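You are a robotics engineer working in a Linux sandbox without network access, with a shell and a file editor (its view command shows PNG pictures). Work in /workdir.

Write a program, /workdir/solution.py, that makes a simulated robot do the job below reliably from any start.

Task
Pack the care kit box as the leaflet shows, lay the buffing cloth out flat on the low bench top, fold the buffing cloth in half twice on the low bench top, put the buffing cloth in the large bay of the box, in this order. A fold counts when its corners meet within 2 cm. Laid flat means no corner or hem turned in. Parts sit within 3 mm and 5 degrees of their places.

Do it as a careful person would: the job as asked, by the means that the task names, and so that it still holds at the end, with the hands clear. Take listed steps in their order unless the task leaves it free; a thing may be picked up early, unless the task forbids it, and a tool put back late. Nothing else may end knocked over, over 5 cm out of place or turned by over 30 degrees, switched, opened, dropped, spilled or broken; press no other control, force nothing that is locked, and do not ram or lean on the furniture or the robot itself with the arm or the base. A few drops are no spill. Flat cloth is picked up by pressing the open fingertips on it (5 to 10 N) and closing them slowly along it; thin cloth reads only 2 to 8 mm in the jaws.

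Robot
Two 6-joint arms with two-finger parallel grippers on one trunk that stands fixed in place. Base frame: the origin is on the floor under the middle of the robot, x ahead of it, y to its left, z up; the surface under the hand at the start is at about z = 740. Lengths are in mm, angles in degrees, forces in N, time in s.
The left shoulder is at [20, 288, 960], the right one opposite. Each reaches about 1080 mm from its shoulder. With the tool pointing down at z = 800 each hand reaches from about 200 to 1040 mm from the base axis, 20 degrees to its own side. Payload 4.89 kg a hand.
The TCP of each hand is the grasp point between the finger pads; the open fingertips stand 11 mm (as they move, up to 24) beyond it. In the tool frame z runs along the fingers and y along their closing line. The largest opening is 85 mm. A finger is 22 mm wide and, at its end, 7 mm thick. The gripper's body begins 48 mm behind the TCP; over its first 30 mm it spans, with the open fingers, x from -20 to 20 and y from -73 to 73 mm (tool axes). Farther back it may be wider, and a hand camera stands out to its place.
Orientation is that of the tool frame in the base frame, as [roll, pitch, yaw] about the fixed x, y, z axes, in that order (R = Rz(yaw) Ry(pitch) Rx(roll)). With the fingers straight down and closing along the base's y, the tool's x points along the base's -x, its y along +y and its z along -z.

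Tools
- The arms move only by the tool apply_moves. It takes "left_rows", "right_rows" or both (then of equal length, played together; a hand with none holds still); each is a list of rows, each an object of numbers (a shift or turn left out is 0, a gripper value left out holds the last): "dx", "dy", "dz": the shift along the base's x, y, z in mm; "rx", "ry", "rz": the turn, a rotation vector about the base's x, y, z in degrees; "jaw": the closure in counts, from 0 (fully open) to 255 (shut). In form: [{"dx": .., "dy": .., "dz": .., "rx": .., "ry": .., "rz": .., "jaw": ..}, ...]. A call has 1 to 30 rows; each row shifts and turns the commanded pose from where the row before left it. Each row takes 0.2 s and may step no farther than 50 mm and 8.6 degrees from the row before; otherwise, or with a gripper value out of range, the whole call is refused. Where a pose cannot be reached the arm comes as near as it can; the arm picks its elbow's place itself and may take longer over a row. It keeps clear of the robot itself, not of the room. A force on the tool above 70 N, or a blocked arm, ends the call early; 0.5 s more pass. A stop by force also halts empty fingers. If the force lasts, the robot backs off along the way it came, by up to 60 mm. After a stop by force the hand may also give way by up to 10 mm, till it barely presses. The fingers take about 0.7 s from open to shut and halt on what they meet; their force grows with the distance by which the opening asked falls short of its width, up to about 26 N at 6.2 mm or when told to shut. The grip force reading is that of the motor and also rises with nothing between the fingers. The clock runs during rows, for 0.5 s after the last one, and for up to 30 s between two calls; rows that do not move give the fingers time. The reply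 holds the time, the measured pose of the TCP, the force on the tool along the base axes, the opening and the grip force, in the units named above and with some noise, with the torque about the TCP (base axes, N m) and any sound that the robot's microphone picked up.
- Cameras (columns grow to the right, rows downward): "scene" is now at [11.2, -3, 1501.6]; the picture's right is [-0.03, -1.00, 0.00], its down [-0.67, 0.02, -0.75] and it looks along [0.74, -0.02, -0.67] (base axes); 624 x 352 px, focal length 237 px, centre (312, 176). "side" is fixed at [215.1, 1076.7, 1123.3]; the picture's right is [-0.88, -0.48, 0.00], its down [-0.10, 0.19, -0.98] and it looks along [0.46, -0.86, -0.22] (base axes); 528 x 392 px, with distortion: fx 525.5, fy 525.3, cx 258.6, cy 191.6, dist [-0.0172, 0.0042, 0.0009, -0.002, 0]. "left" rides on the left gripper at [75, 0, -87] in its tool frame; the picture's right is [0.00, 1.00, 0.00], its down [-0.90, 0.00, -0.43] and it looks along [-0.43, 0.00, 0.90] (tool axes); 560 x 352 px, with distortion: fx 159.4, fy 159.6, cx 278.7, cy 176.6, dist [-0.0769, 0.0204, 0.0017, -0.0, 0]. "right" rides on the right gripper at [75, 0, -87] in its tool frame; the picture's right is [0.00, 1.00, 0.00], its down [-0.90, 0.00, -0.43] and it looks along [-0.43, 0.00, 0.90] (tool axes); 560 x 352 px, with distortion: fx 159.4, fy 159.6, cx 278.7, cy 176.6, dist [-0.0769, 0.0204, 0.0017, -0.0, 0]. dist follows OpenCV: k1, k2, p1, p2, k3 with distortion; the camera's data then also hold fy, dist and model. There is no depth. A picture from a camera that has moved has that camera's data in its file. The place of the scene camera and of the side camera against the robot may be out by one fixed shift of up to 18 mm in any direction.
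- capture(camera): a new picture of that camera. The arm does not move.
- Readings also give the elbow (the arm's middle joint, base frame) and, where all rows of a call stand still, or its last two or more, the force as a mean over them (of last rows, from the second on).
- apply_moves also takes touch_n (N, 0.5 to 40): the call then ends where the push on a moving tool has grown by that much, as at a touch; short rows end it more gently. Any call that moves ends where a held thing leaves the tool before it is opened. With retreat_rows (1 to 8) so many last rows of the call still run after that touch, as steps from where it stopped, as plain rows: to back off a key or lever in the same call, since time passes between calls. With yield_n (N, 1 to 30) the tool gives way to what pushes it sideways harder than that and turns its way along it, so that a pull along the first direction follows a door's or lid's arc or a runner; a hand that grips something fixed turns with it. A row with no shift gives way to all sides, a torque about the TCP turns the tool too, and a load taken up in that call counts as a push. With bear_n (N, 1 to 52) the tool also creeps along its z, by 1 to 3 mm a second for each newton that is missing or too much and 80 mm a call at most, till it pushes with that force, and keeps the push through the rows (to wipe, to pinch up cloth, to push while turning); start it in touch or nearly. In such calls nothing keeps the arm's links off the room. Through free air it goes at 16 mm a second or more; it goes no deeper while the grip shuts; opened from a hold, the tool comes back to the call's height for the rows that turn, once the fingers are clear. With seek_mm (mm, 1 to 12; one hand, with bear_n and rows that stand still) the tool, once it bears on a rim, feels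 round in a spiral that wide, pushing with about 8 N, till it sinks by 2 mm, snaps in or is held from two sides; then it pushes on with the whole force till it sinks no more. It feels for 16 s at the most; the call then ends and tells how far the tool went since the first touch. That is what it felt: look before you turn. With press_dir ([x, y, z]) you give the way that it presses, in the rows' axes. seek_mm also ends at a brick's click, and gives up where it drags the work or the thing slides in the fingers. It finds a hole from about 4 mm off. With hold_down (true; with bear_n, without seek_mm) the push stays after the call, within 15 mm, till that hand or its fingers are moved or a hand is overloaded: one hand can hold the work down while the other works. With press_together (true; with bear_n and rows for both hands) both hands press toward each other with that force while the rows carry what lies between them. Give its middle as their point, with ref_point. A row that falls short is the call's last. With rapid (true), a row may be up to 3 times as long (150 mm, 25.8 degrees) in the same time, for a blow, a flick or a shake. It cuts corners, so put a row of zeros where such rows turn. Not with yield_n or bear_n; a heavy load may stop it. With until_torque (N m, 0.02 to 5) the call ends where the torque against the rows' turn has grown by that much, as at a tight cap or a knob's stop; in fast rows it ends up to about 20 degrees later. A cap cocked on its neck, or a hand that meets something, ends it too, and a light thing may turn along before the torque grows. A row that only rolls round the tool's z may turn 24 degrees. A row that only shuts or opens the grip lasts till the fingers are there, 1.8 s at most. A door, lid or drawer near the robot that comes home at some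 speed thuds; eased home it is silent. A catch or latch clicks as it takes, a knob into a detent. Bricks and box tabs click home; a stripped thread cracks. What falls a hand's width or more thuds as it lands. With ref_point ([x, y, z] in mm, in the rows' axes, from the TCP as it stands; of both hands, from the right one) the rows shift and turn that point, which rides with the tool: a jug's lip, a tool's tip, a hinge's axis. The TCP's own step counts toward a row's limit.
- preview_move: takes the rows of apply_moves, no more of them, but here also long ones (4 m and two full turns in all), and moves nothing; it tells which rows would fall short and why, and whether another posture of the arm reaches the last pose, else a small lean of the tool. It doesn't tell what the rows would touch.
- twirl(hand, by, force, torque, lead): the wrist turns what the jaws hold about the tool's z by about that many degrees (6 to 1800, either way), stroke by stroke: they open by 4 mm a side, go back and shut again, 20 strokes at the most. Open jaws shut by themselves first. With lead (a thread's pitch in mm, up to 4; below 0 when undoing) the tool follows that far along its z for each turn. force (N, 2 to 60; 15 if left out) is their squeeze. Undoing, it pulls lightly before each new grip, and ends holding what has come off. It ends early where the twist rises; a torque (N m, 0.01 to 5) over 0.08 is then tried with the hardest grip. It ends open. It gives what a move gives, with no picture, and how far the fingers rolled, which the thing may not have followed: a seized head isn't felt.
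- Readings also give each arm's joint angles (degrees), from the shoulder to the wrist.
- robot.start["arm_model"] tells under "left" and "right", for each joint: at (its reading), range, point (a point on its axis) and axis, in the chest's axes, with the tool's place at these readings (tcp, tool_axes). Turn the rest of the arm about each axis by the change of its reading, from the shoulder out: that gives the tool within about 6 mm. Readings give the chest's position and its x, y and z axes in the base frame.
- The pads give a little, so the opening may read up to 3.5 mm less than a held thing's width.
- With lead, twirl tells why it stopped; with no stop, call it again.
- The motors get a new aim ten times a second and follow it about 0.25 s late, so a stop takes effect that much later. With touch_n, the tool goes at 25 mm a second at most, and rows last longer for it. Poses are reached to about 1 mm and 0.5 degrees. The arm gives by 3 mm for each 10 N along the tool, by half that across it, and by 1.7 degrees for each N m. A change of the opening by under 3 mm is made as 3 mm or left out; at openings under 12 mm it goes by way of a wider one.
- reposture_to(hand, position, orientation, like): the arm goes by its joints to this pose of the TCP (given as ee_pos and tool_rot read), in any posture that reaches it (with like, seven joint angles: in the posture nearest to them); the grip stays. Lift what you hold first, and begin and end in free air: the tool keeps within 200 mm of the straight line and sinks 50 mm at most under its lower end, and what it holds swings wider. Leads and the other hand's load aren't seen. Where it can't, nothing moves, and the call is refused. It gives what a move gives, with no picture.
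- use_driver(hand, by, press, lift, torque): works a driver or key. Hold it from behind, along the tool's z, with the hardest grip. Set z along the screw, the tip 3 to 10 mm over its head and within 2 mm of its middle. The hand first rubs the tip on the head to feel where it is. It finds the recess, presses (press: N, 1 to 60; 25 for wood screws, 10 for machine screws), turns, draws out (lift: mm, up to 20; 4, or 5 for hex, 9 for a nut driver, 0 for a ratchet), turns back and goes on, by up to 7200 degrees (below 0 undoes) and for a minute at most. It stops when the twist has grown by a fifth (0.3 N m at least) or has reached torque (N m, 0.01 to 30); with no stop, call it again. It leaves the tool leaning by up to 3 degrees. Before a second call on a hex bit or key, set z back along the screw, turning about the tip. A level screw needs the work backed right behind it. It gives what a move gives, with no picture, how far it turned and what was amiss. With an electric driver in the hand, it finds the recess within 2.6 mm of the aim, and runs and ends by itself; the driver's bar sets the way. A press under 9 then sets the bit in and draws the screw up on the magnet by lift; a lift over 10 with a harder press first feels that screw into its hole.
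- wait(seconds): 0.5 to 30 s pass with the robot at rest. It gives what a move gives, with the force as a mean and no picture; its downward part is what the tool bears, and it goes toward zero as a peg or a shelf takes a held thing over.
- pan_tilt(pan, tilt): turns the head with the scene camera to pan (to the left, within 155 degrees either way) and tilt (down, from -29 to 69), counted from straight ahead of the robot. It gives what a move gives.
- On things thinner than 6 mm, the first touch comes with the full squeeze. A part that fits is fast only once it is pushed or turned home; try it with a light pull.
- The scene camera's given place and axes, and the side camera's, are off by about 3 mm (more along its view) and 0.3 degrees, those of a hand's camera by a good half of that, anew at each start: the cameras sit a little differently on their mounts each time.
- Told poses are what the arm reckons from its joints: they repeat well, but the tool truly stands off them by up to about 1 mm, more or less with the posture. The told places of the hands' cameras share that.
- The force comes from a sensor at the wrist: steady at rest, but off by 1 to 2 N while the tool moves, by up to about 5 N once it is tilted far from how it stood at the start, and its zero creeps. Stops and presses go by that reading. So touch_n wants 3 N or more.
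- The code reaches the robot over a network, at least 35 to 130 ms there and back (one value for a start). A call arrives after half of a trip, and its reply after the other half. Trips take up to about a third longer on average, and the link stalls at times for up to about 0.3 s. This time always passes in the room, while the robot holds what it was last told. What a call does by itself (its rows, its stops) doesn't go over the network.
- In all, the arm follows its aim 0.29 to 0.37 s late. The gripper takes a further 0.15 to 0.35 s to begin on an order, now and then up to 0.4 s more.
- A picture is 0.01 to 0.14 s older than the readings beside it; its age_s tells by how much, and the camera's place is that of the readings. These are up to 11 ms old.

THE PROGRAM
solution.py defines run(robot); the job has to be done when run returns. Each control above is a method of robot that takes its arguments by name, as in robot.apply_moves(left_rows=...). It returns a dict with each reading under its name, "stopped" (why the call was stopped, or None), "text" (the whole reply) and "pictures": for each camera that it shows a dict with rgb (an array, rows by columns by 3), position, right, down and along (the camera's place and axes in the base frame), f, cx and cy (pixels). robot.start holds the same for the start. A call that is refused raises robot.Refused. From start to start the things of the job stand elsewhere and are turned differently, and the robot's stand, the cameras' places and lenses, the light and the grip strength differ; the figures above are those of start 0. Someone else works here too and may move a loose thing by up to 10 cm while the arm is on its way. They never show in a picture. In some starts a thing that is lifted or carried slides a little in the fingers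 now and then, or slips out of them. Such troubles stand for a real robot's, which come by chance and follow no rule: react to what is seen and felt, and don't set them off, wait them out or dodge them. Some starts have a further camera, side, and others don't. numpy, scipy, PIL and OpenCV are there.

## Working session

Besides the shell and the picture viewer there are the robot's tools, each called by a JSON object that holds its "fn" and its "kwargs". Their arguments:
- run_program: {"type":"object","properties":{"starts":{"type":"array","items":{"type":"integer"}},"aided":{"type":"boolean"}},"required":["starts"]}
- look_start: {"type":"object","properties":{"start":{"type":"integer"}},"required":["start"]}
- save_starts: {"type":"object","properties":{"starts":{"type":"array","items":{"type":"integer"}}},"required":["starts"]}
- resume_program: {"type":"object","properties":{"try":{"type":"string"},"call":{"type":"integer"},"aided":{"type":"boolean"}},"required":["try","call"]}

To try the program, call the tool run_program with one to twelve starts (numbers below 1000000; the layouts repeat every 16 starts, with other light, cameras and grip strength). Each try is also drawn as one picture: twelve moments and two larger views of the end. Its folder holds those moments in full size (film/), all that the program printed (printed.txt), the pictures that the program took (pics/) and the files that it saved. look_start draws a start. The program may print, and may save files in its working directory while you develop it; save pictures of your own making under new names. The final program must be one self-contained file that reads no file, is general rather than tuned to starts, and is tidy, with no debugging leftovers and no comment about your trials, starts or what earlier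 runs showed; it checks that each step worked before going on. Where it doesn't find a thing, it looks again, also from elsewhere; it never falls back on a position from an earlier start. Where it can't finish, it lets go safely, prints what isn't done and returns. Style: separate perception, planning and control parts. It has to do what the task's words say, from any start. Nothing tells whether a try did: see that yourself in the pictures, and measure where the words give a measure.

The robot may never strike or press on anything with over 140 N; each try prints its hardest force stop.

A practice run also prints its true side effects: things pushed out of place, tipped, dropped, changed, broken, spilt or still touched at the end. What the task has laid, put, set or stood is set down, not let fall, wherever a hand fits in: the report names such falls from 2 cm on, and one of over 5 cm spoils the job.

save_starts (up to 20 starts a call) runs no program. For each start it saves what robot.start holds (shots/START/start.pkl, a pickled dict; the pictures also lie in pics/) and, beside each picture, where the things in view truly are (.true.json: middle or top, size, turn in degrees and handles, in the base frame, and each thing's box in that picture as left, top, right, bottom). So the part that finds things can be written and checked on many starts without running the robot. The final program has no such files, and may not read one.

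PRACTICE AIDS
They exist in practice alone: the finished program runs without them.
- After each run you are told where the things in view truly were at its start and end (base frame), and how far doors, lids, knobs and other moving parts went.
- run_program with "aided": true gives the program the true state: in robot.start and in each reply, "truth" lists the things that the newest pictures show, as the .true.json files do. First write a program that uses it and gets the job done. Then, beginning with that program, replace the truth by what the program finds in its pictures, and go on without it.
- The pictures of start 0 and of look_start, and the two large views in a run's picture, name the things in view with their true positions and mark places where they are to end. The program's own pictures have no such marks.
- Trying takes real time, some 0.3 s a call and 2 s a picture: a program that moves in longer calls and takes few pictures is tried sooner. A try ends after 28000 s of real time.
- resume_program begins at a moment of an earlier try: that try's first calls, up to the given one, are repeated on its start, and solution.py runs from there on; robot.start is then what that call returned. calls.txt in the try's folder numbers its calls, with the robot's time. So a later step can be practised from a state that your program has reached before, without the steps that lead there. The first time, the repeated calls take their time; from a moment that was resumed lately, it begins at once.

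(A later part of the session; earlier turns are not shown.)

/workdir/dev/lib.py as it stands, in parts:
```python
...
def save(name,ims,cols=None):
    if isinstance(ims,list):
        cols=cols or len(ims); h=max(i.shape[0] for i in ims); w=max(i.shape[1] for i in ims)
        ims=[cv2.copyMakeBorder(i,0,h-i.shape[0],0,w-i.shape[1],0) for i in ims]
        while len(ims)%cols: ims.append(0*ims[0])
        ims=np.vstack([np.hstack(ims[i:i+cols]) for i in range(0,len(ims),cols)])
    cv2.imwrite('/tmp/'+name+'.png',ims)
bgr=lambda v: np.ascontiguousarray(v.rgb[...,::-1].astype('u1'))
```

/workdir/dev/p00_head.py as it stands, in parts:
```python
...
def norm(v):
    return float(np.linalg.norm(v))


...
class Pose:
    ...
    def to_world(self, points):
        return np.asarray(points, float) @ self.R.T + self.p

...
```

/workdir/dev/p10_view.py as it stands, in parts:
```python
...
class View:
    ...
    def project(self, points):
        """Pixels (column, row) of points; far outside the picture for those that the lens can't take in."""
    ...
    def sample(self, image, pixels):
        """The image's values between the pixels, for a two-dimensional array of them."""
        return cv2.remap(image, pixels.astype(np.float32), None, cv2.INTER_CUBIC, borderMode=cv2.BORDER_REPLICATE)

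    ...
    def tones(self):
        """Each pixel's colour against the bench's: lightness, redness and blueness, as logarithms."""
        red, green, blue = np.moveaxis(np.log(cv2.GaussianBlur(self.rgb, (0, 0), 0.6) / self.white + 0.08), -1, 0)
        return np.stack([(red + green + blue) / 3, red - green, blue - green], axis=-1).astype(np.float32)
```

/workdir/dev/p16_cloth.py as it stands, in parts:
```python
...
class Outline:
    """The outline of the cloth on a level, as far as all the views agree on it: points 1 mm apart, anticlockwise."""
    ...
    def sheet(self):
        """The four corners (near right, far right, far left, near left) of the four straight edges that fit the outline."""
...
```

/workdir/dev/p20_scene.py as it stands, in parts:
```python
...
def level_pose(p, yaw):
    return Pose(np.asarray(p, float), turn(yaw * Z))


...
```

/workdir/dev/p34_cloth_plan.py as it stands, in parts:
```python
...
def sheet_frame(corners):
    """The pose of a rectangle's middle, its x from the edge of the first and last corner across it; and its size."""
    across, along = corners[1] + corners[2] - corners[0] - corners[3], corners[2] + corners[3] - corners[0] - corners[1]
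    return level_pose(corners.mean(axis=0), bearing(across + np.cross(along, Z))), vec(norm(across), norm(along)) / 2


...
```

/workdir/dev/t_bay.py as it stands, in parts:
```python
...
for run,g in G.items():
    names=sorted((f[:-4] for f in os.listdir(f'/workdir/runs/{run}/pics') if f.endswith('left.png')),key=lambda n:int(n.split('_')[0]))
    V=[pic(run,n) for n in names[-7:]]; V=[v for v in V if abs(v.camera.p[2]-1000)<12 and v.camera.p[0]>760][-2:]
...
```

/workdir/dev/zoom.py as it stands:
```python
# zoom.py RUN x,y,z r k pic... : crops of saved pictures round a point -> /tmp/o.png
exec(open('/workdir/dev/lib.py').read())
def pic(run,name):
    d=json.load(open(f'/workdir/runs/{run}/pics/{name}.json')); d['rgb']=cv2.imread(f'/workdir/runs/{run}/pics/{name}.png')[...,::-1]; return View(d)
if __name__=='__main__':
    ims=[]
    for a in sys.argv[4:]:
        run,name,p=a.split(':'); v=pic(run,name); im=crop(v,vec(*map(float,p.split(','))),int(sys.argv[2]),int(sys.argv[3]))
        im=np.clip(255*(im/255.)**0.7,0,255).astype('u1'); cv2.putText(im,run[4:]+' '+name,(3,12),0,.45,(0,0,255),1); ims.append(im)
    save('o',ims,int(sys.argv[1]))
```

View /tmp/o.png

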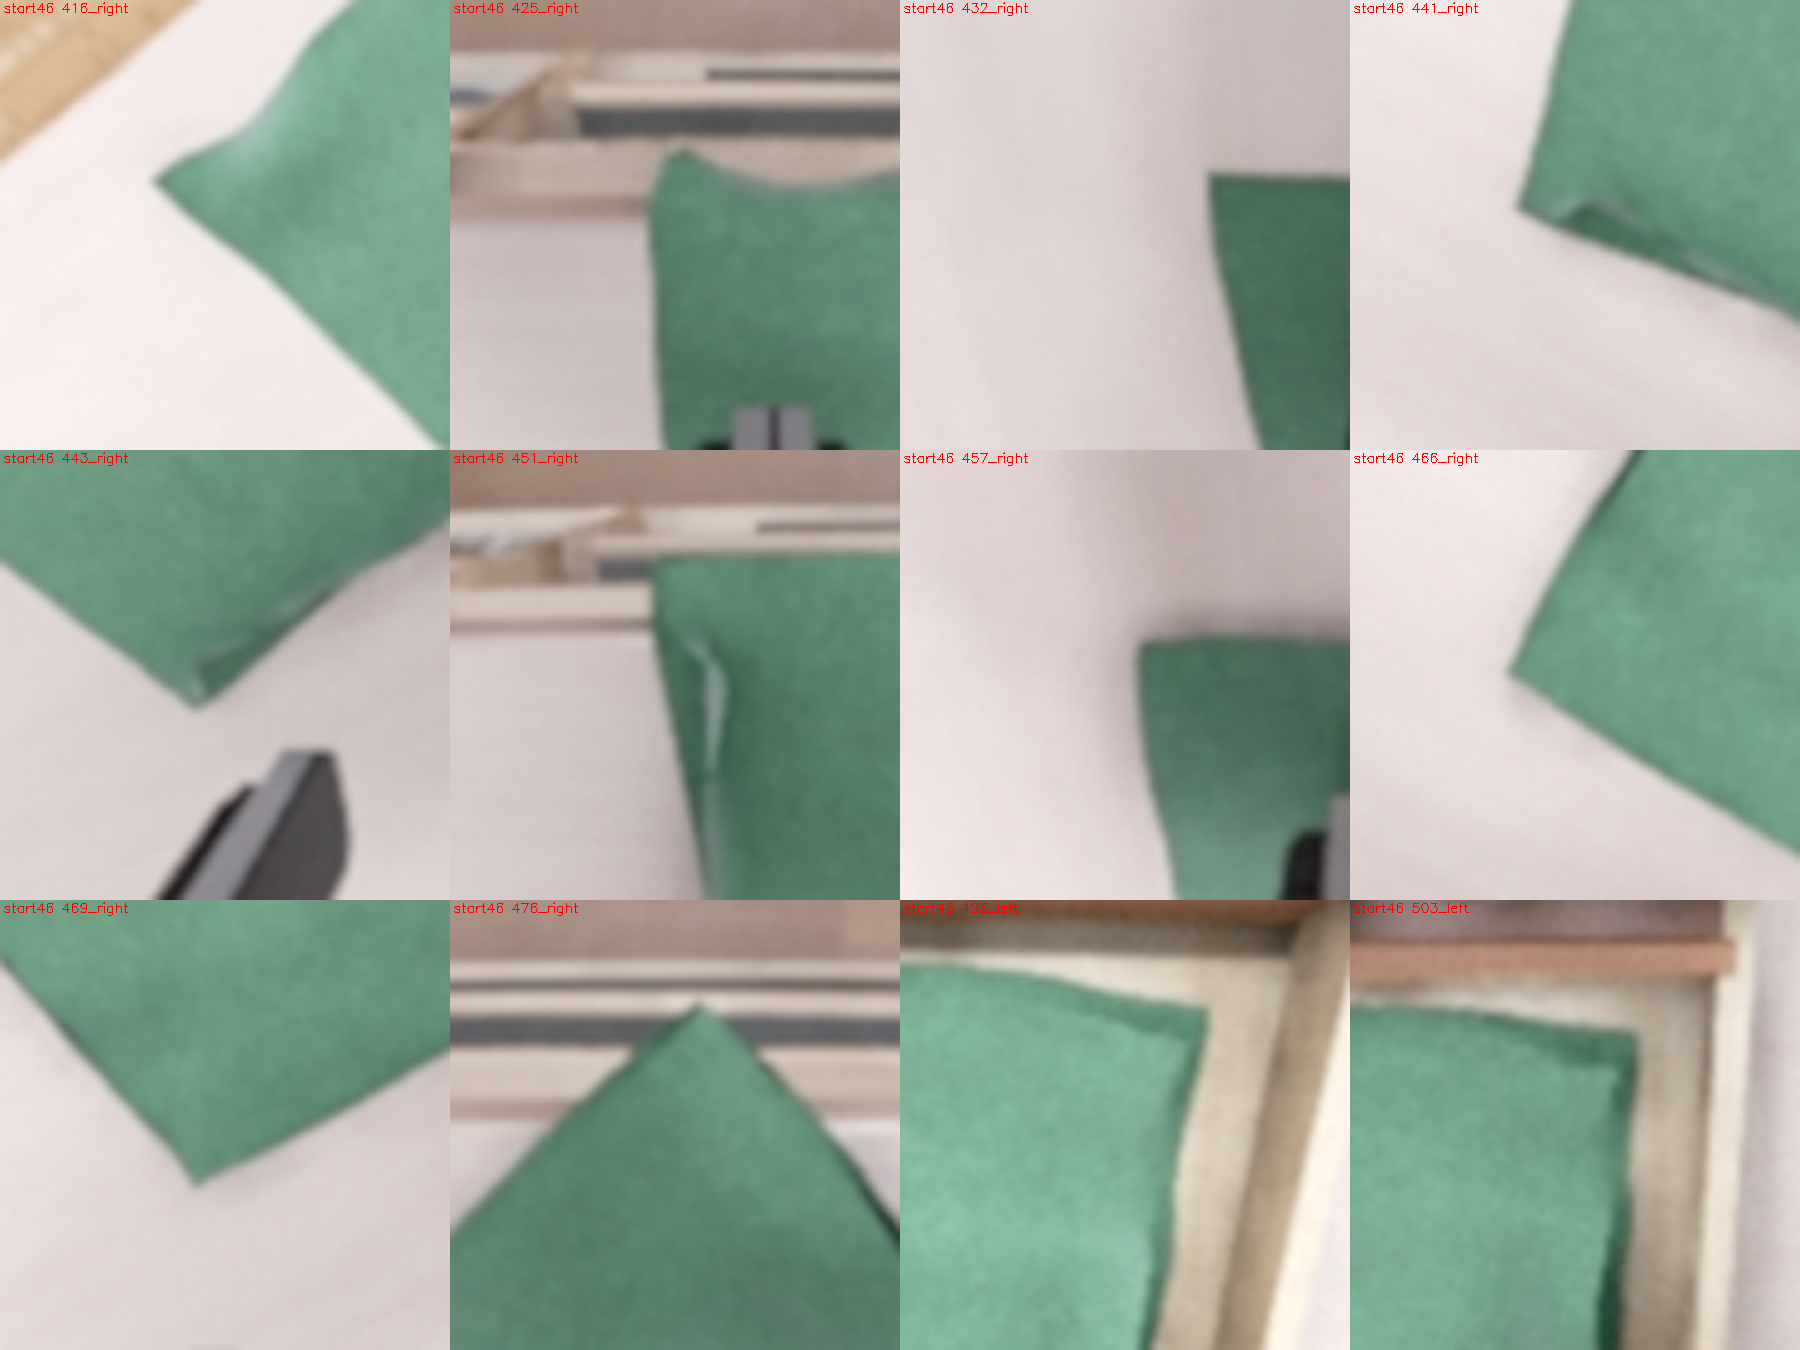

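```bash
cd /workdir
cat dev/lib.py | head -40; cat dev/t_f1.py; sed -n 1,140p dev/p10_view.py
```

```text
import glob,pickle,sys,os,json
sys.path.insert(0,'/workdir/dev')
for f in sorted(glob.glob('/workdir/dev/p[0-9]*.py')): exec(compile(open(f).read(),f,'exec'),globals())
from top import grid
from truth import truth
NAMES={'box divider':DIVIDER,'well rack':RACK,'board oil bottle':BOTTLE,'beeswax tin':TIN,'wax applicator':APPLICATOR,'sanding cork':CORK,'care kit box':BOX,'care kit job board':BOARD}
def rpose(r,h): return Pose(vec(*r[h+'_ee_pos']),Rotation.from_euler('xyz',r[h+'_tool_rot'],degrees=True).as_matrix())
def mkview(e,mount=None):
    h=e.get('cam','right'); return View(e['pic'],mount,rpose(e['reading'],h),e['reading'][h+'_opening'])
def tpose(t):
    c=vec(*t['centre'])
    if 'job board' in t['name']: c[2]=744.5
    return Pose(c,turn(t['yaw']*Z)@turn(-t['tilt']*X))
def survey(s):
    d=pickle.load(open(f'/workdir/runs/008_start{s}/survey.pkl','rb')); return d['D'],d['T']
SV=(1,2,3,4,5,8,10,11)
def crop(v,c,r=40,k=4,draw=()):
    u=np.rint(v.project(c)).astype(int); im=cv2.copyMakeBorder(v.rgb[...,::-1].astype('u1'),2*r,2*r,2*r,2*r,0); u=np.clip(u,-r,v.size+r-1)
    im=cv2.resize(im[u[1]+r:u[1]+3*r,u[0]+r:u[0]+3*r],None,fx=k,fy=k,interpolation=cv2.INTER_CUBIC)
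    for pts,col in draw:
        for q in np.reshape(pts,(-1,2)): cv2.circle(im,tuple(np.rint(((q-u+r+.5)*k-.5)*8).astype(int).tolist()),6,col,-1,cv2.LINE_AA,3)
    return im
def loadviews(run):
    out={}; f=open(f'/workdir/runs/{run}/views.pkl','rb')
    while True:
        try: e=pickle.load(f)
        except EOFError: return out
        v=View(e['pic'],e['mount'] and Pose(*e['mount']),Pose(*e['tool']),e['opening']); v.e=e; v.tool=Pose(*e['tool']); out[e['n']]=v
SHAPES={s.name:s for s in (DIVIDER,RACK,BOTTLE,TIN,APPLICATOR,CORK,BOX,BOARD)}
def scene_of(v):
    sc=Scene(); sc.front=v.e['front']; sc.places={SHAPES[k]:Pose(*p) for k,p in v.e['places'].items()}; sc.packed=[SHAPES[k] for k in v.e['packed']]; return sc
def save(name,ims,cols=None):
    if isinstance(ims,list):
        cols=cols or len(ims); h=max(i.shape[0] for i in ims); w=max(i.shape[1] for i in ims)
        ims=[cv2.copyMakeBorder(i,0,h-i.shape[0],0,w-i.shape[1],0) for i in ims]
        while len(ims)%cols: ims.append(0*ims[0])
        ims=np.vstack([np.hstack(ims[i:i+cols]) for i in range(0,len(ims),cols)])
    cv2.imwrite('/tmp/'+name+'.png',ims)
bgr=lambda v: np.ascontiguousarray(v.rgb[...,::-1].astype('u1'))
import sys; sys.argv=['x']
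exec(open('/workdir/dev/zoom.py').read().split("if __name__")[0])
G={'045_start10':12,'046_start11':12,'046_start8':15,'047_start14':13,'047_start15':15,'048_start17':6,'048_start18':9,'048_start21':15,'048_start23':10,'049_start32':18,'049_start35':30,'049_start36':17,'049_start41':12}
for run,g in G.items():
    names=sorted((f[:-4] for f in os.listdir(f'/workdir/runs/{run}/pics') if f.endswith('right.png')),key=lambda n:int(n.split('_')[0]))
    out=run+' true %d'%g
    for tag,sl,z,k in (('flat',slice(-11,-9),741.5,0),('F1',slice(-7,-5),744.5,1)):
        V=[pic(run,n) for n in names[sl]]
        if len(V)<2: continue
        s=ClothSight(V,((560,-280),(1050,170)),z); c=s.outline.sheet(); ends=np.roll(c,-1,0)
        out+=' | %s %s %.1f dents %s'%(tag,names[sl][0][:3],s.misfold(k) if k else s.unevenness(),np.round([s.outline.gaps(np.linspace(a,b,40)).max() for a,b in zip(c,ends)],1))
    print(out)


# ======================================================================================
# Perception: pictures
# ======================================================================================
def bench_grid(region, step, z=BENCH_Z):
    """Level points, in rows along x and columns along y, over a region (its low and its high corner)."""
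    xs, ys = (np.arange(low, high - 1e-6, step) + step / 2 for low, high in zip(*region))
    return np.stack(np.meshgrid(xs, ys, [z], indexing="ij"), axis=-1)[:, :, 0]


class View:
    """A picture with its camera. A hand's camera also knows which pixels its own gripper hides."""

    def __init__(self, picture, mount=None, tool=None, opening=0.0):
        self.rgb = np.asarray(picture["rgb"], np.float32)
        self.focal = vec(picture["f"], picture.get("fy", picture["f"]))
        self.centre = vec(picture["cx"], picture["cy"])
        self.lens = vec(*picture.get("dist", np.zeros(5)))
        axes = np.column_stack([picture["right"], picture["down"], picture["along"]])
        self.told = Pose(vec(*picture["position"]), Rotation.from_matrix(axes).as_matrix())
        self.remount(mount)
        self.size = np.array(self.rgb.shape[1::-1])
        self.clear = np.ones(self.rgb.shape[:2], bool) if tool is None else self._beside_gripper(tool, opening)
        self.cache = {}

    def remount(self, mount):
        """Takes over how the camera truly sits, against its told place."""
        self.calibrated = mount is not None
        self.camera = self.told @ mount if self.calibrated else self.told

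    def project(self, points):
        """Pixels (column, row) of points; far outside the picture for those that the lens can't take in."""
        local = self.camera.to_local(points)
        x, y = (local[..., i] / np.maximum(local[..., 2], 1e-3) for i in (0, 1))
        x, y = np.clip(x, -3, 3), np.clip(y, -3, 3)
        k1, k2, p1, p2, k3 = self.lens
        r2 = x * x + y * y
        gain = 1 + r2 * (k1 + r2 * (k2 + r2 * k3))
        bent = np.stack([x * gain + 2 * p1 * x * y + p2 * (r2 + 2 * x * x), y * gain + p1 * (r2 + 2 * y * y) + 2 * p2 * x * y], axis=-1)
        return np.where((r2 < 4.5)[..., None], bent * self.focal + self.centre, -1e3)

    def rays(self, pixels):
        pixels = np.asarray(pixels, float)
        matrix = np.array([[self.focal[0], 0, self.centre[0]], [0, self.focal[1], self.centre[1]], [0, 0, 1]])
        flat = cv2.undistortPointsIter(pixels.reshape(-1, 1, 2), matrix, self.lens, None, None, (cv2.TERM_CRITERIA_COUNT, 20, 0))
        return (np.c_[flat[:, 0], np.ones(len(flat))] @ self.camera.R.T).reshape(*pixels.shape[:-1], 3)

    def _beside_gripper(self, tool, opening):
        grid = np.stack(np.meshgrid(np.arange(0, self.size[0], 4), np.arange(0, self.size[1], 4)), axis=-1) + 1.5
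        eye, rays = tool.to_local(self.camera.p), self.rays(grid) @ tool.R
        hidden = np.zeros(grid.shape[:2], bool)
        for x in (38, 28, 20, 14, 10, 5, 0, -5, -10):
            points = eye + rays * (x - eye[0]) / np.minimum(rays[..., :1], -1e-3)
            hidden |= gripper_distance(points, opening, with_camera=False) < 2.5
        return cv2.resize(hidden.astype(np.uint8), tuple(self.size), interpolation=cv2.INTER_NEAREST) == 0

    def lookup(self, image, pixels, outside=0):
        """The image's values at the nearest pixels."""
        nearest = np.rint(pixels).astype(int)
        inside = ((nearest >= 0) & (nearest < self.size)).all(axis=-1)
        column, row = np.moveaxis(np.clip(nearest, 0, self.size - 1), -1, 0)
        return np.where(inside.reshape(inside.shape + (1,) * (image.ndim - 2)), image[row, column], outside)

    def sample(self, image, pixels):
        """The image's values between the pixels, for a two-dimensional array of them."""
        return cv2.remap(image, pixels.astype(np.float32), None, cv2.INTER_CUBIC, borderMode=cv2.BORDER_REPLICATE)

    def sees(self, points):
        return self.lookup(self.clear, self.project(points), False)

    def white(self):
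        """The colour of the bench top, which is the commonest light colour at its level."""
        grid = bench_grid(((680, -800), (1100, 420)), 8)
        grid = grid[self.sees(grid)]
        colours = self.lookup(self.rgb, self.project(grid)) if len(grid) > 50 else self.rgb[self.clear]
        light = colours.min(axis=1)
        low, high = np.percentile(light, (60, 90))
        white = np.median(colours[(light >= low) & (light <= high)], axis=0)
        shaded = colours[(colours.max(axis=1) < 251) & (light > 0.8 * white.min())]
        if white.max() < 248 or len(shaded) < 20:
            return white
        tint = np.median(shaded / shaded[:, 1:2], axis=0) ** 0.85      # where the bench is burnt out, its shaded parts tell its tint
        return tint * (white / tint).max()

    def tones(self):
        """Each pixel's colour against the bench's: lightness, redness and blueness, as logarithms."""
        red, green, blue = np.moveaxis(np.log(cv2.GaussianBlur(self.rgb, (0, 0), 0.6) / self.white + 0.08), -1, 0)
        return np.stack([(red + green + blue) / 3, red - green, blue - green], axis=-1).astype(np.float32)
```

```bash
cd /workdir; cat > dev/t_pairs.py <<'E'
# collects, for each run, the pairs of measuring views after fold 1 and the last flat pair before it
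import sys; sys.argv=['x']
exec(open('/workdir/dev/zoom.py').read().split("if __name__")[0])
G={'045_start10':12,'046_start11':12,'046_start8':15,'047_start14':13,'047_start15':15,'048_start17':6,'048_start18':9,'048_start21':15,'048_start23':10,'049_start32':18,'049_start35':30,'049_start36':17,'049_start41':12,
'050_start42':12,'050_start45':15,'050_start38':7,'050_start44':19,'050_start47':13,'050_start46':23,'050_start43':9,'050_start40':11}
out=[]
REG=((560,-330),(1080,220))
for run,g in G.items():
    names=sorted((f[:-4] for f in os.listdir(f'/workdir/runs/{run}/pics') if f.endswith('right.png')),key=lambda n:int(n.split('_')[0]))
    z={n:json.load(open(f'/workdir/runs/{run}/pics/{n}.json'))['position'] for n in names}
    for i,(a,b) in enumerate(zip(names,names[1:])):
        if int(a.split('_')[0])<200 and len(names)>40: continue
        if int(b.split('_')[0])-int(a.split('_')[0])>4: continue
        if not(abs(z[a][2]-z[b][2])<6 and (abs(z[a][2]-1000)<6 or abs(z[a][2]-1075)<6) and z[b][1]>z[a][1]+40): continue
        V=[pic(run,a),pic(run,b)]
        o=Outline(V,REG,744.5 if z[a][2]<1030 else 741.5)
        if not o: continue
        op=o.area/290**2
        kind='flat' if op>.95 and z[a][2]>1030 else 'F1' if z[a][2]<1030 and op>.4 else 'F2' if z[a][2]<1030 and op>.2 else None
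        if kind: out.append((run,g,kind,a,b)); print(out[-1],round(op,3))
pickle.dump(out,open('/tmp/pairs.pkl','wb'))
E
python3 dev/t_pairs.py | grep -v flat
```

```text
('045_start10', 12, 'F1', '180_right', '182_right') 0.484
('045_start10', 12, 'F2', '209_right', '211_right') 0.256
('046_start11', 12, 'F1', '448_right', '450_right') 0.494
('046_start11', 12, 'F2', '475_right', '477_right') 0.247
('046_start8', 15, 'F2', '308_right', '311_right') 0.291
('046_start8', 15, 'F1', '487_right', '489_right') 0.506
('046_start8', 15, 'F2', '514_right', '516_right') 0.259
('047_start14', 13, 'F2', '284_right', '286_right') 0.311
('047_start14', 13, 'F1', '472_right', '474_right') 0.49
('047_start14', 13, 'F2', '499_right', '501_right') 0.256
('047_start15', 15, 'F2', '301_right', '303_right') 0.322
('047_start15', 15, 'F1', '421_right', '423_right') 0.491
('047_start15', 15, 'F2', '448_right', '450_right') 0.25
('048_start17', 6, 'F2', '357_right', '359_right') 0.258
('048_start17', 6, 'F1', '473_right', '475_right') 0.49
('048_start17', 6, 'F2', '500_right', '502_right') 0.25
('048_start18', 9, 'F1', '464_right', '466_right') 0.479
('048_start18', 9, 'F2', '491_right', '493_right') 0.246
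('048_start21', 15, 'F2', '349_right', '351_right') 0.247
('048_start21', 15, 'F1', '586_right', '588_right') 0.473
('048_start21', 15, 'F2', '613_right', '615_right') 0.246
('048_start23', 10, 'F1', '547_right', '549_right') 0.48
('048_start23', 10, 'F2', '574_right', '576_right') 0.249
('049_start32', 18, 'F2', '265_right', '267_right') 0.27
('049_start32', 18, 'F1', '565_right', '567_right') 0.498
('049_start32', 18, 'F2', '589_right', '591_right') 0.26
('049_start35', 30, 'F1', '516_right', '518_right') 0.48
('049_start35', 30, 'F2', '540_right', '542_right') 0.249
('049_start36', 17, 'F2', '316_right', '318_right') 0.206
('049_start36', 17, 'F1', '609_right', '611_right') 0.501
('049_start36', 17, 'F2', '633_right', '635_right') 0.259
('049_start41', 12, 'F1', '263_right', '265_right') 0.483
('049_start41', 12, 'F1', '444_right', '446_right') 0.496
('049_start41', 12, 'F2', '468_right', '470_right') 0.255
('049_start41', 12, 'F1', '779_right', '781_right') 0.49
('049_start41', 12, 'F2', '803_right', '805_right') 0.256
('050_start42', 12, 'F1', '439_right', '441_right') 0.478
('050_start42', 12, 'F2', '465_right', '467_right') 0.249
('050_start45', 15, 'F2', '289_right', '292_right') 0.256
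('050_start45', 15, 'F1', '406_right', '408_right') 0.476
('050_start45', 15, 'F2', '431_right', '433_right') 0.248
('050_start38', 7, 'F2', '282_right', '284_right') 0.288
('050_start38', 7, 'F1', '396_right', '398_right') 0.495
('050_start38', 7, 'F2', '422_right', '424_right') 0.256
('050_start44', 19, 'F1', '535_right', '537_right') 0.488
('050_start44', 19, 'F2', '560_right', '562_right') 0.248
('050_start47', 13, 'F2', '246_right', '248_right') 0.316
('050_start47', 13, 'F1', '363_right', '365_right') 0.486
('050_start47', 13, 'F2', '389_right', '391_right') 0.256
('050_start46', 23, 'F2', '288_right', '290_right') 0.308
('050_start46', 23, 'F1', '441_right', '443_right') 0.488
('050_start46', 23, 'F2', '466_right', '469_right') 0.25
('050_start43', 9, 'F1', '618_right', '620_right') 0.5
('050_start43', 9, 'F2', '645_right', '647_right') 0.266
('050_start43', 9, 'F1', '823_right', '825_right') 0.497
('050_start43', 9, 'F2', '847_right', '849_right') 0.254
('050_start40', 11, 'F1', '454_right', '456_right') 0.493
('050_start40', 11, 'F2', '479_right', '481_right') 0.255
('050_start40', 11, 'F1', '615_right', '617_right') 0.503
('050_start40', 11, 'F2', '640_right', '642_right') 0.257
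```

```bash
cd /workdir; cat > dev/t_curl.py <<'E'
import sys; sys.argv=['x']
exec(open('/workdir/dev/zoom.py').read().split("if __name__")[0])
P=pickle.load(open('/tmp/pairs.pkl','rb')); REG=((560,-330),(1080,220))
ims=[]
for run,g,kind,a,b in P:
    if kind!='F1': continue
    V=[pic(run,a),pic(run,b)]
    o=Outline(V,REG,744.5); c=o.sheet(); f,size=sheet_frame(c)
    if size[0]>size[1]: continue
    xs=np.arange(size[0]/2+10,size[0]/2-45,-1/2.); ys=np.arange(155,-155,-1/2.)
    gr=np.stack(np.meshgrid(xs,ys,[0],indexing='ij'),-1)[:,:,0]; W=f.to_world(gr)
    row=[]
    for v in V:
        im=cv2.remap(bgr(v),v.project(W).astype('f4'),None,cv2.INTER_CUBIC); row.append(np.clip(255*(im/255.)**0.8,0,255).astype('u1'))
    im=np.hstack(row); cv2.putText(im,'%s %s true %d'%(run,a[:3],g),(200,90),0,.5,(0,0,255),1); ims.append(im)
save('o',ims[:12],1); save('o2',ims[12:],1)
E
python3 dev/t_curl.py
```

```text
(no output)
```

View /tmp/o.png

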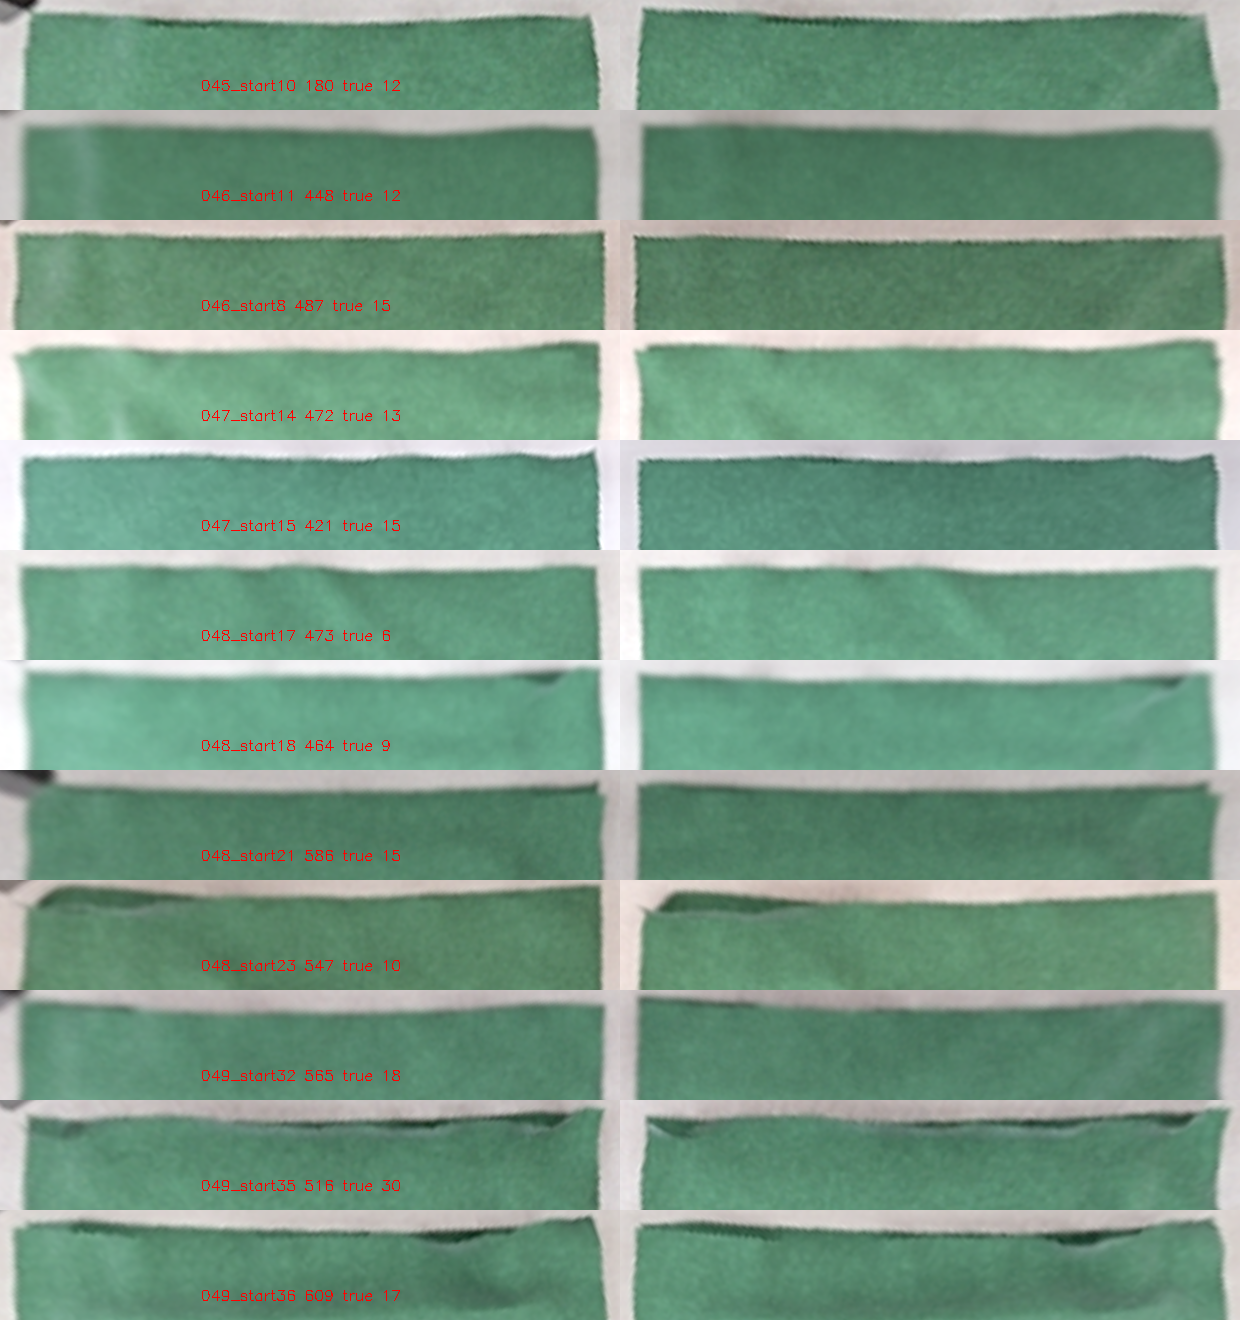

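View /tmp/o2.png

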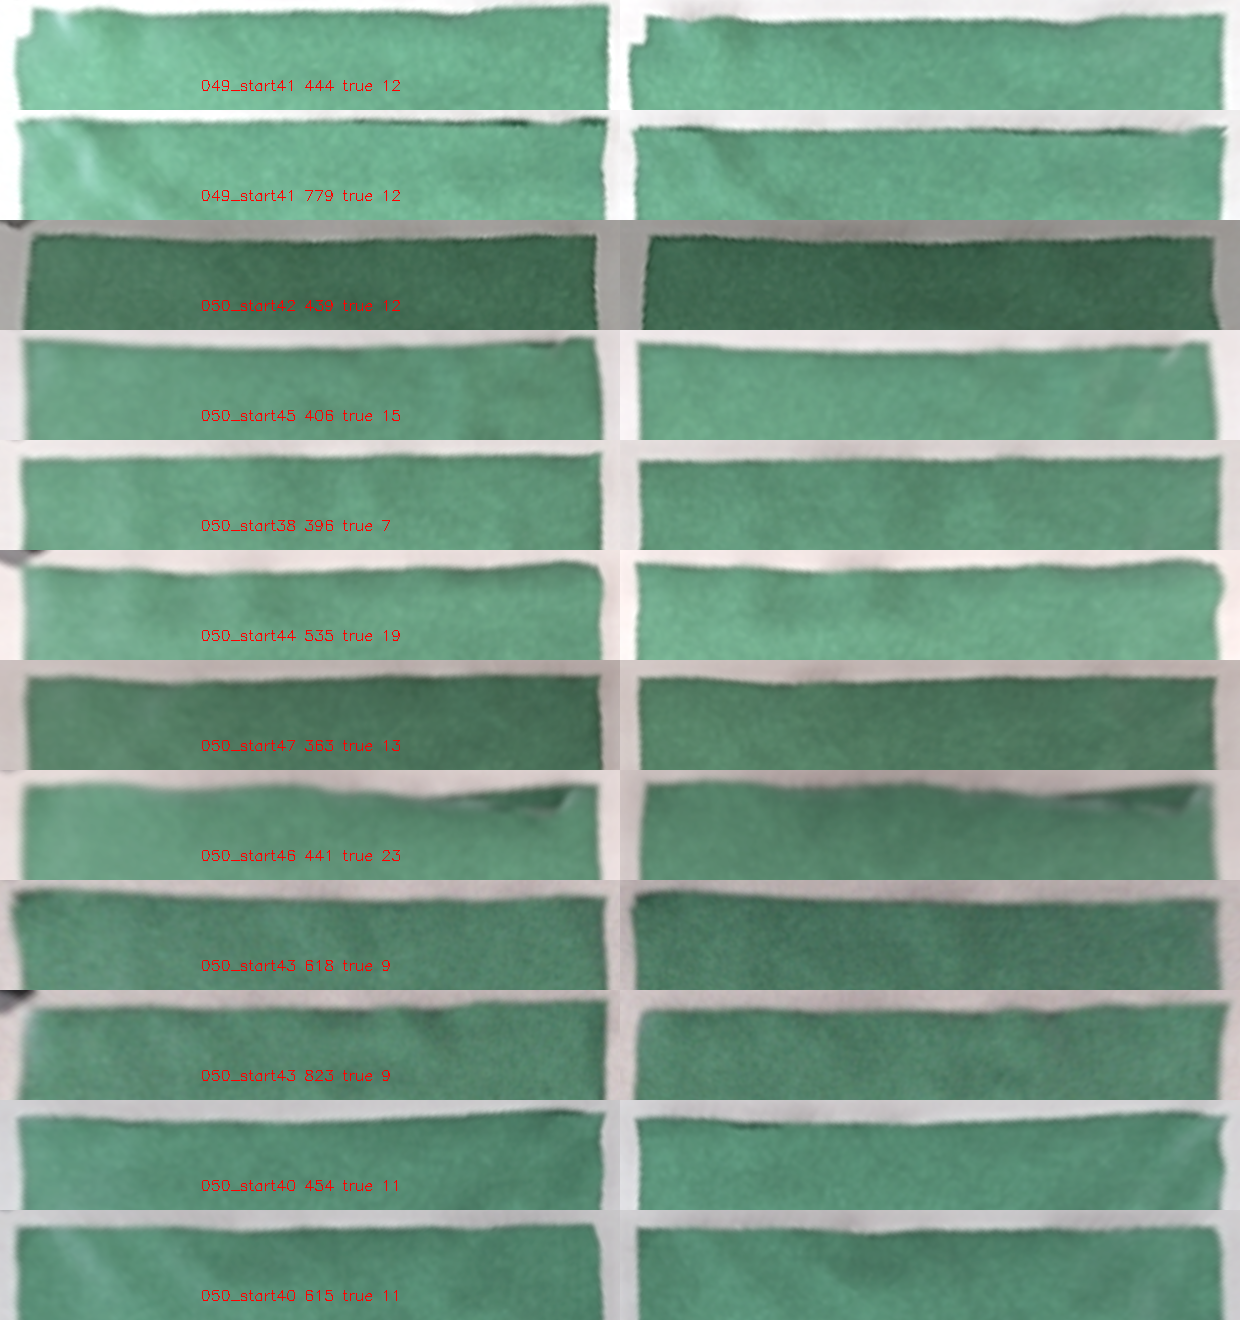

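```bash
cd /workdir; ls -la log.txt; tail -c 600 log.txt; cat > dev/t_gape.py <<'E'
import sys; sys.argv=['x']
exec(open('/workdir/dev/zoom.py').read().split("if __name__")[0])
P=pickle.load(open('/tmp/pairs.pkl','rb')); REG=((560,-330),(1080,220))
for run,g,kind,a,b in P:
    if kind=='flat': continue
    V=[pic(run,a),pic(run,b)]
    o=Outline(V,REG,744.5); c=o.sheet(); f,size=sheet_frame(c)
    if o.area<1 or abs(max(size)-(290 if kind=='F1' else 147))>16 or abs(min(size)-147)>14: continue
    p=o.points[::2]; t=np.roll(o.points,-6,0)-np.roll(o.points,6,0); t=t[::2]/np.linalg.norm(t[::2],axis=1)[:,None]; inw=np.cross(Z,t)
    d=np.arange(0,26)
    W=p[:,None]+inw[:,None]*d[None,:,None]
    res=[]
    for v in V:
        L=v.sample(np.ascontiguousarray(v.tones[...,0]),v.project(W))
        res.append(L)
    out=[]
    for lo in (4,5,6,7):
        dk=[ndimage.uniform_filter1d(np.max(np.median(L[:,14:22],axis=1)[:,None]-L[:,lo:lo+4],axis=1),9,mode='wrap') for L in res]
        out.append('%.2f/%.2f'%(np.minimum(*dk).max(),np.mean(dk,axis=0).max()))
    print(kind,run,a[:3],'true %2d'%g,*out)
E
python3 dev/t_gape.py | sort -s -k1,1
```

```text
-rw-r--r-- 1 agent agent 0 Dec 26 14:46 log.txt
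F1 045_start10 180 true 12 0.19/0.21 0.18/0.20 0.18/0.19 0.17/0.17
F1 046_start11 448 true 12 0.08/0.09 0.07/0.07 0.06/0.06 0.05/0.06
F1 046_start8 487 true 15 0.08/0.12 0.07/0.10 0.07/0.09 0.07/0.09
F1 047_start14 472 true 13 0.12/0.13 0.11/0.13 0.11/0.13 0.10/0.12
F1 047_start15 421 true 15 0.09/0.11 0.09/0.10 0.08/0.09 0.08/0.08
F1 048_start17 473 true  6 0.17/0.18 0.15/0.16 0.13/0.15 0.12/0.13
F1 048_start18 464 true  9 0.12/0.14 0.11/0.12 0.09/0.10 0.08/0.08
F1 048_start21 586 true 15 0.13/0.14 0.10/0.11 0.07/0.10 0.07/0.08
F1 048_start23 547 true 10 0.26/0.30 0.19/0.26 0.10/0.21 0.06/0.19
F1 049_start32 565 true 18 0.09/0.10 0.08/0.09 0.07/0.09 0.07/0.09
F1 049_start35 516 true 30 0.27/0.29 0.26/0.28 0.24/0.26 0.20/0.21
F1 049_start36 609 true 17 0.26/0.32 0.16/0.19 0.11/0.11 0.10/0.10
F1 049_start41 444 true 12 0.11/0.12 0.10/0.11 0.09/0.10 0.08/0.10
F1 049_start41 779 true 12 0.18/0.18 0.15/0.15 0.13/0.14 0.12/0.12
F1 050_start42 439 true 12 0.09/0.10 0.08/0.08 0.07/0.07 0.06/0.06
F1 050_start45 406 true 15 0.10/0.10 0.08/0.09 0.07/0.08 0.06/0.06
F1 050_start38 396 true  7 0.09/0.09 0.08/0.08 0.08/0.08 0.06/0.07
F1 050_start44 535 true 19 0.13/0.17 0.12/0.15 0.11/0.13 0.10/0.12
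F1 050_start47 363 true 13 0.09/0.10 0.07/0.08 0.07/0.08 0.07/0.08
F1 050_start46 441 true 23 0.25/0.29 0.25/0.28 0.24/0.27 0.22/0.24
F1 050_start43 618 true  9 0.17/0.17 0.14/0.15 0.13/0.14 0.13/0.13
F1 050_start43 823 true  9 0.14/0.14 0.12/0.13 0.11/0.11 0.10/0.10
F1 050_start40 454 true 11 0.12/0.13 0.11/0.12 0.10/0.11 0.10/0.10
F1 050_start40 615 true 11 0.12/0.12 0.10/0.11 0.09/0.09 0.08/0.09
F2 045_start10 209 true 12 0.08/0.08 0.06/0.07 0.05/0.06 0.05/0.06
F2 046_start11 475 true 12 0.23/0.23 0.17/0.18 0.11/0.12 0.07/0.07
F2 046_start8 514 true 15 0.06/0.06 0.04/0.06 0.05/0.06 0.05/0.06
F2 047_start14 499 true 13 0.06/0.06 0.06/0.06 0.05/0.05 0.05/0.05
F2 047_start15 448 true 15 0.09/0.10 0.09/0.09 0.08/0.09 0.08/0.08
F2 048_start17 357 true  6 0.34/0.43 0.29/0.36 0.30/0.33 0.30/0.33
F2 048_start17 500 true  6 0.10/0.11 0.10/0.10 0.09/0.10 0.08/0.09
F2 048_start18 491 true  9 0.07/0.07 0.06/0.07 0.06/0.06 0.05/0.05
F2 048_start21 349 true 15 0.30/0.34 0.27/0.31 0.24/0.28 0.22/0.25
F2 048_start21 613 true 15 0.09/0.09 0.08/0.08 0.07/0.07 0.06/0.07
F2 048_start23 574 true 10 0.09/0.10 0.09/0.11 0.09/0.11 0.09/0.10
F2 049_start32 589 true 18 0.09/0.09 0.09/0.09 0.08/0.08 0.07/0.07
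F2 049_start35 540 true 30 0.25/0.30 0.11/0.17 0.08/0.09 0.08/0.08
F2 049_start36 633 true 17 0.15/0.17 0.09/0.10 0.08/0.08 0.08/0.08
F2 049_start41 468 true 12 0.17/0.26 0.16/0.23 0.15/0.20 0.14/0.19
F2 049_start41 803 true 12 0.08/0.08 0.07/0.07 0.06/0.07 0.05/0.06
F2 050_start42 465 true 12 0.10/0.10 0.10/0.10 0.10/0.10 0.09/0.09
F2 050_start45 431 true 15 0.10/0.11 0.09/0.10 0.08/0.09 0.07/0.08
F2 050_start38 422 true  7 0.09/0.10 0.07/0.09 0.06/0.08 0.06/0.06
F2 050_start44 560 true 19 0.19/0.23 0.14/0.19 0.08/0.13 0.08/0.08
F2 050_start47 389 true 13 0.14/0.15 0.13/0.14 0.12/0.13 0.11/0.12
F2 050_start46 466 true 23 0.10/0.31 0.09/0.28 0.08/0.23 0.06/0.15
F2 050_start43 645 true  9 0.17/0.20 0.14/0.16 0.12/0.12 0.10/0.10
F2 050_start43 847 true  9 0.07/0.10 0.07/0.10 0.07/0.09 0.06/0.09
F2 050_start40 479 true 11 0.23/0.24 0.21/0.22 0.18/0.19 0.13/0.15
F2 050_start40 640 true 11 0.14/0.17 0.13/0.16 0.12/0.15 0.11/0.13
```

```bash
cd /workdir; cat > /tmp/t.py <<'E'
import sys; sys.argv=['x']
exec(open('/workdir/dev/zoom.py').read().split("if __name__")[0])
G={'050_start42':12,'050_start45':15,'050_start38':7,'050_start44':19,'050_start47':13,'050_start46':23,'050_start43':9,'050_start40':11,'049_start32':18,'049_start36':17}
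P=pickle.load(open('/tmp/pairs.pkl','rb'))
ims=[]
def rect(v,f,r=90,k=2):
    xs=np.arange(r,-r,-1/k); gr=np.stack(np.meshgrid(xs,xs,[0],indexing='ij'),-1)[:,:,0]
    im=cv2.remap(bgr(v),v.project(f.to_world(gr)).astype('f4'),None,cv2.INTER_CUBIC); return np.clip(255*(im/255.)**0.8,0,255).astype('u1')
A=[];B=[]
for run,g in G.items():
    a,b=[p for p in P if p[0]==run and p[2]=='F2'][-1][3:]
    V=[pic(run,a),pic(run,b)]; o=Outline(V,((560,-330),(1080,220)),744.5); f,size=sheet_frame(o.sheet())
    im=rect(V[0],f@level_pose((0,0,0),90)); cv2.putText(im,'%s F2 %d %s'%(run,g,size.round()),(40,150),0,.45,(0,0,255),1); A.append(im)
    names=sorted((f[:-4] for f in os.listdir(f'/workdir/runs/{run}/pics') if f.endswith('left.png')),key=lambda n:int(n.split('_')[0]))
    V=[pic(run,n) for n in names[-7:]]; V=[v for v in V if abs(v.camera.p[2]-1000)<12 and v.camera.p[0]>760][-2:]
    x0=np.mean([v.camera.p[0] for v in V]); o=Outline(V,((x0-130,180),(x0+130,430)),752); f,size=sheet_frame(o.sheet())
    im=rect(V[1],f@level_pose((0,0,0),-90)); cv2.putText(im,'%s bay %d %s'%(run,g,size.round()),(40,150),0,.45,(0,0,255),1); B.append(im)
save('o',A[:5]+B[:5]+A[5:]+B[5:],5)
E
python3 /tmp/t.py
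```

```text
(no output)
```

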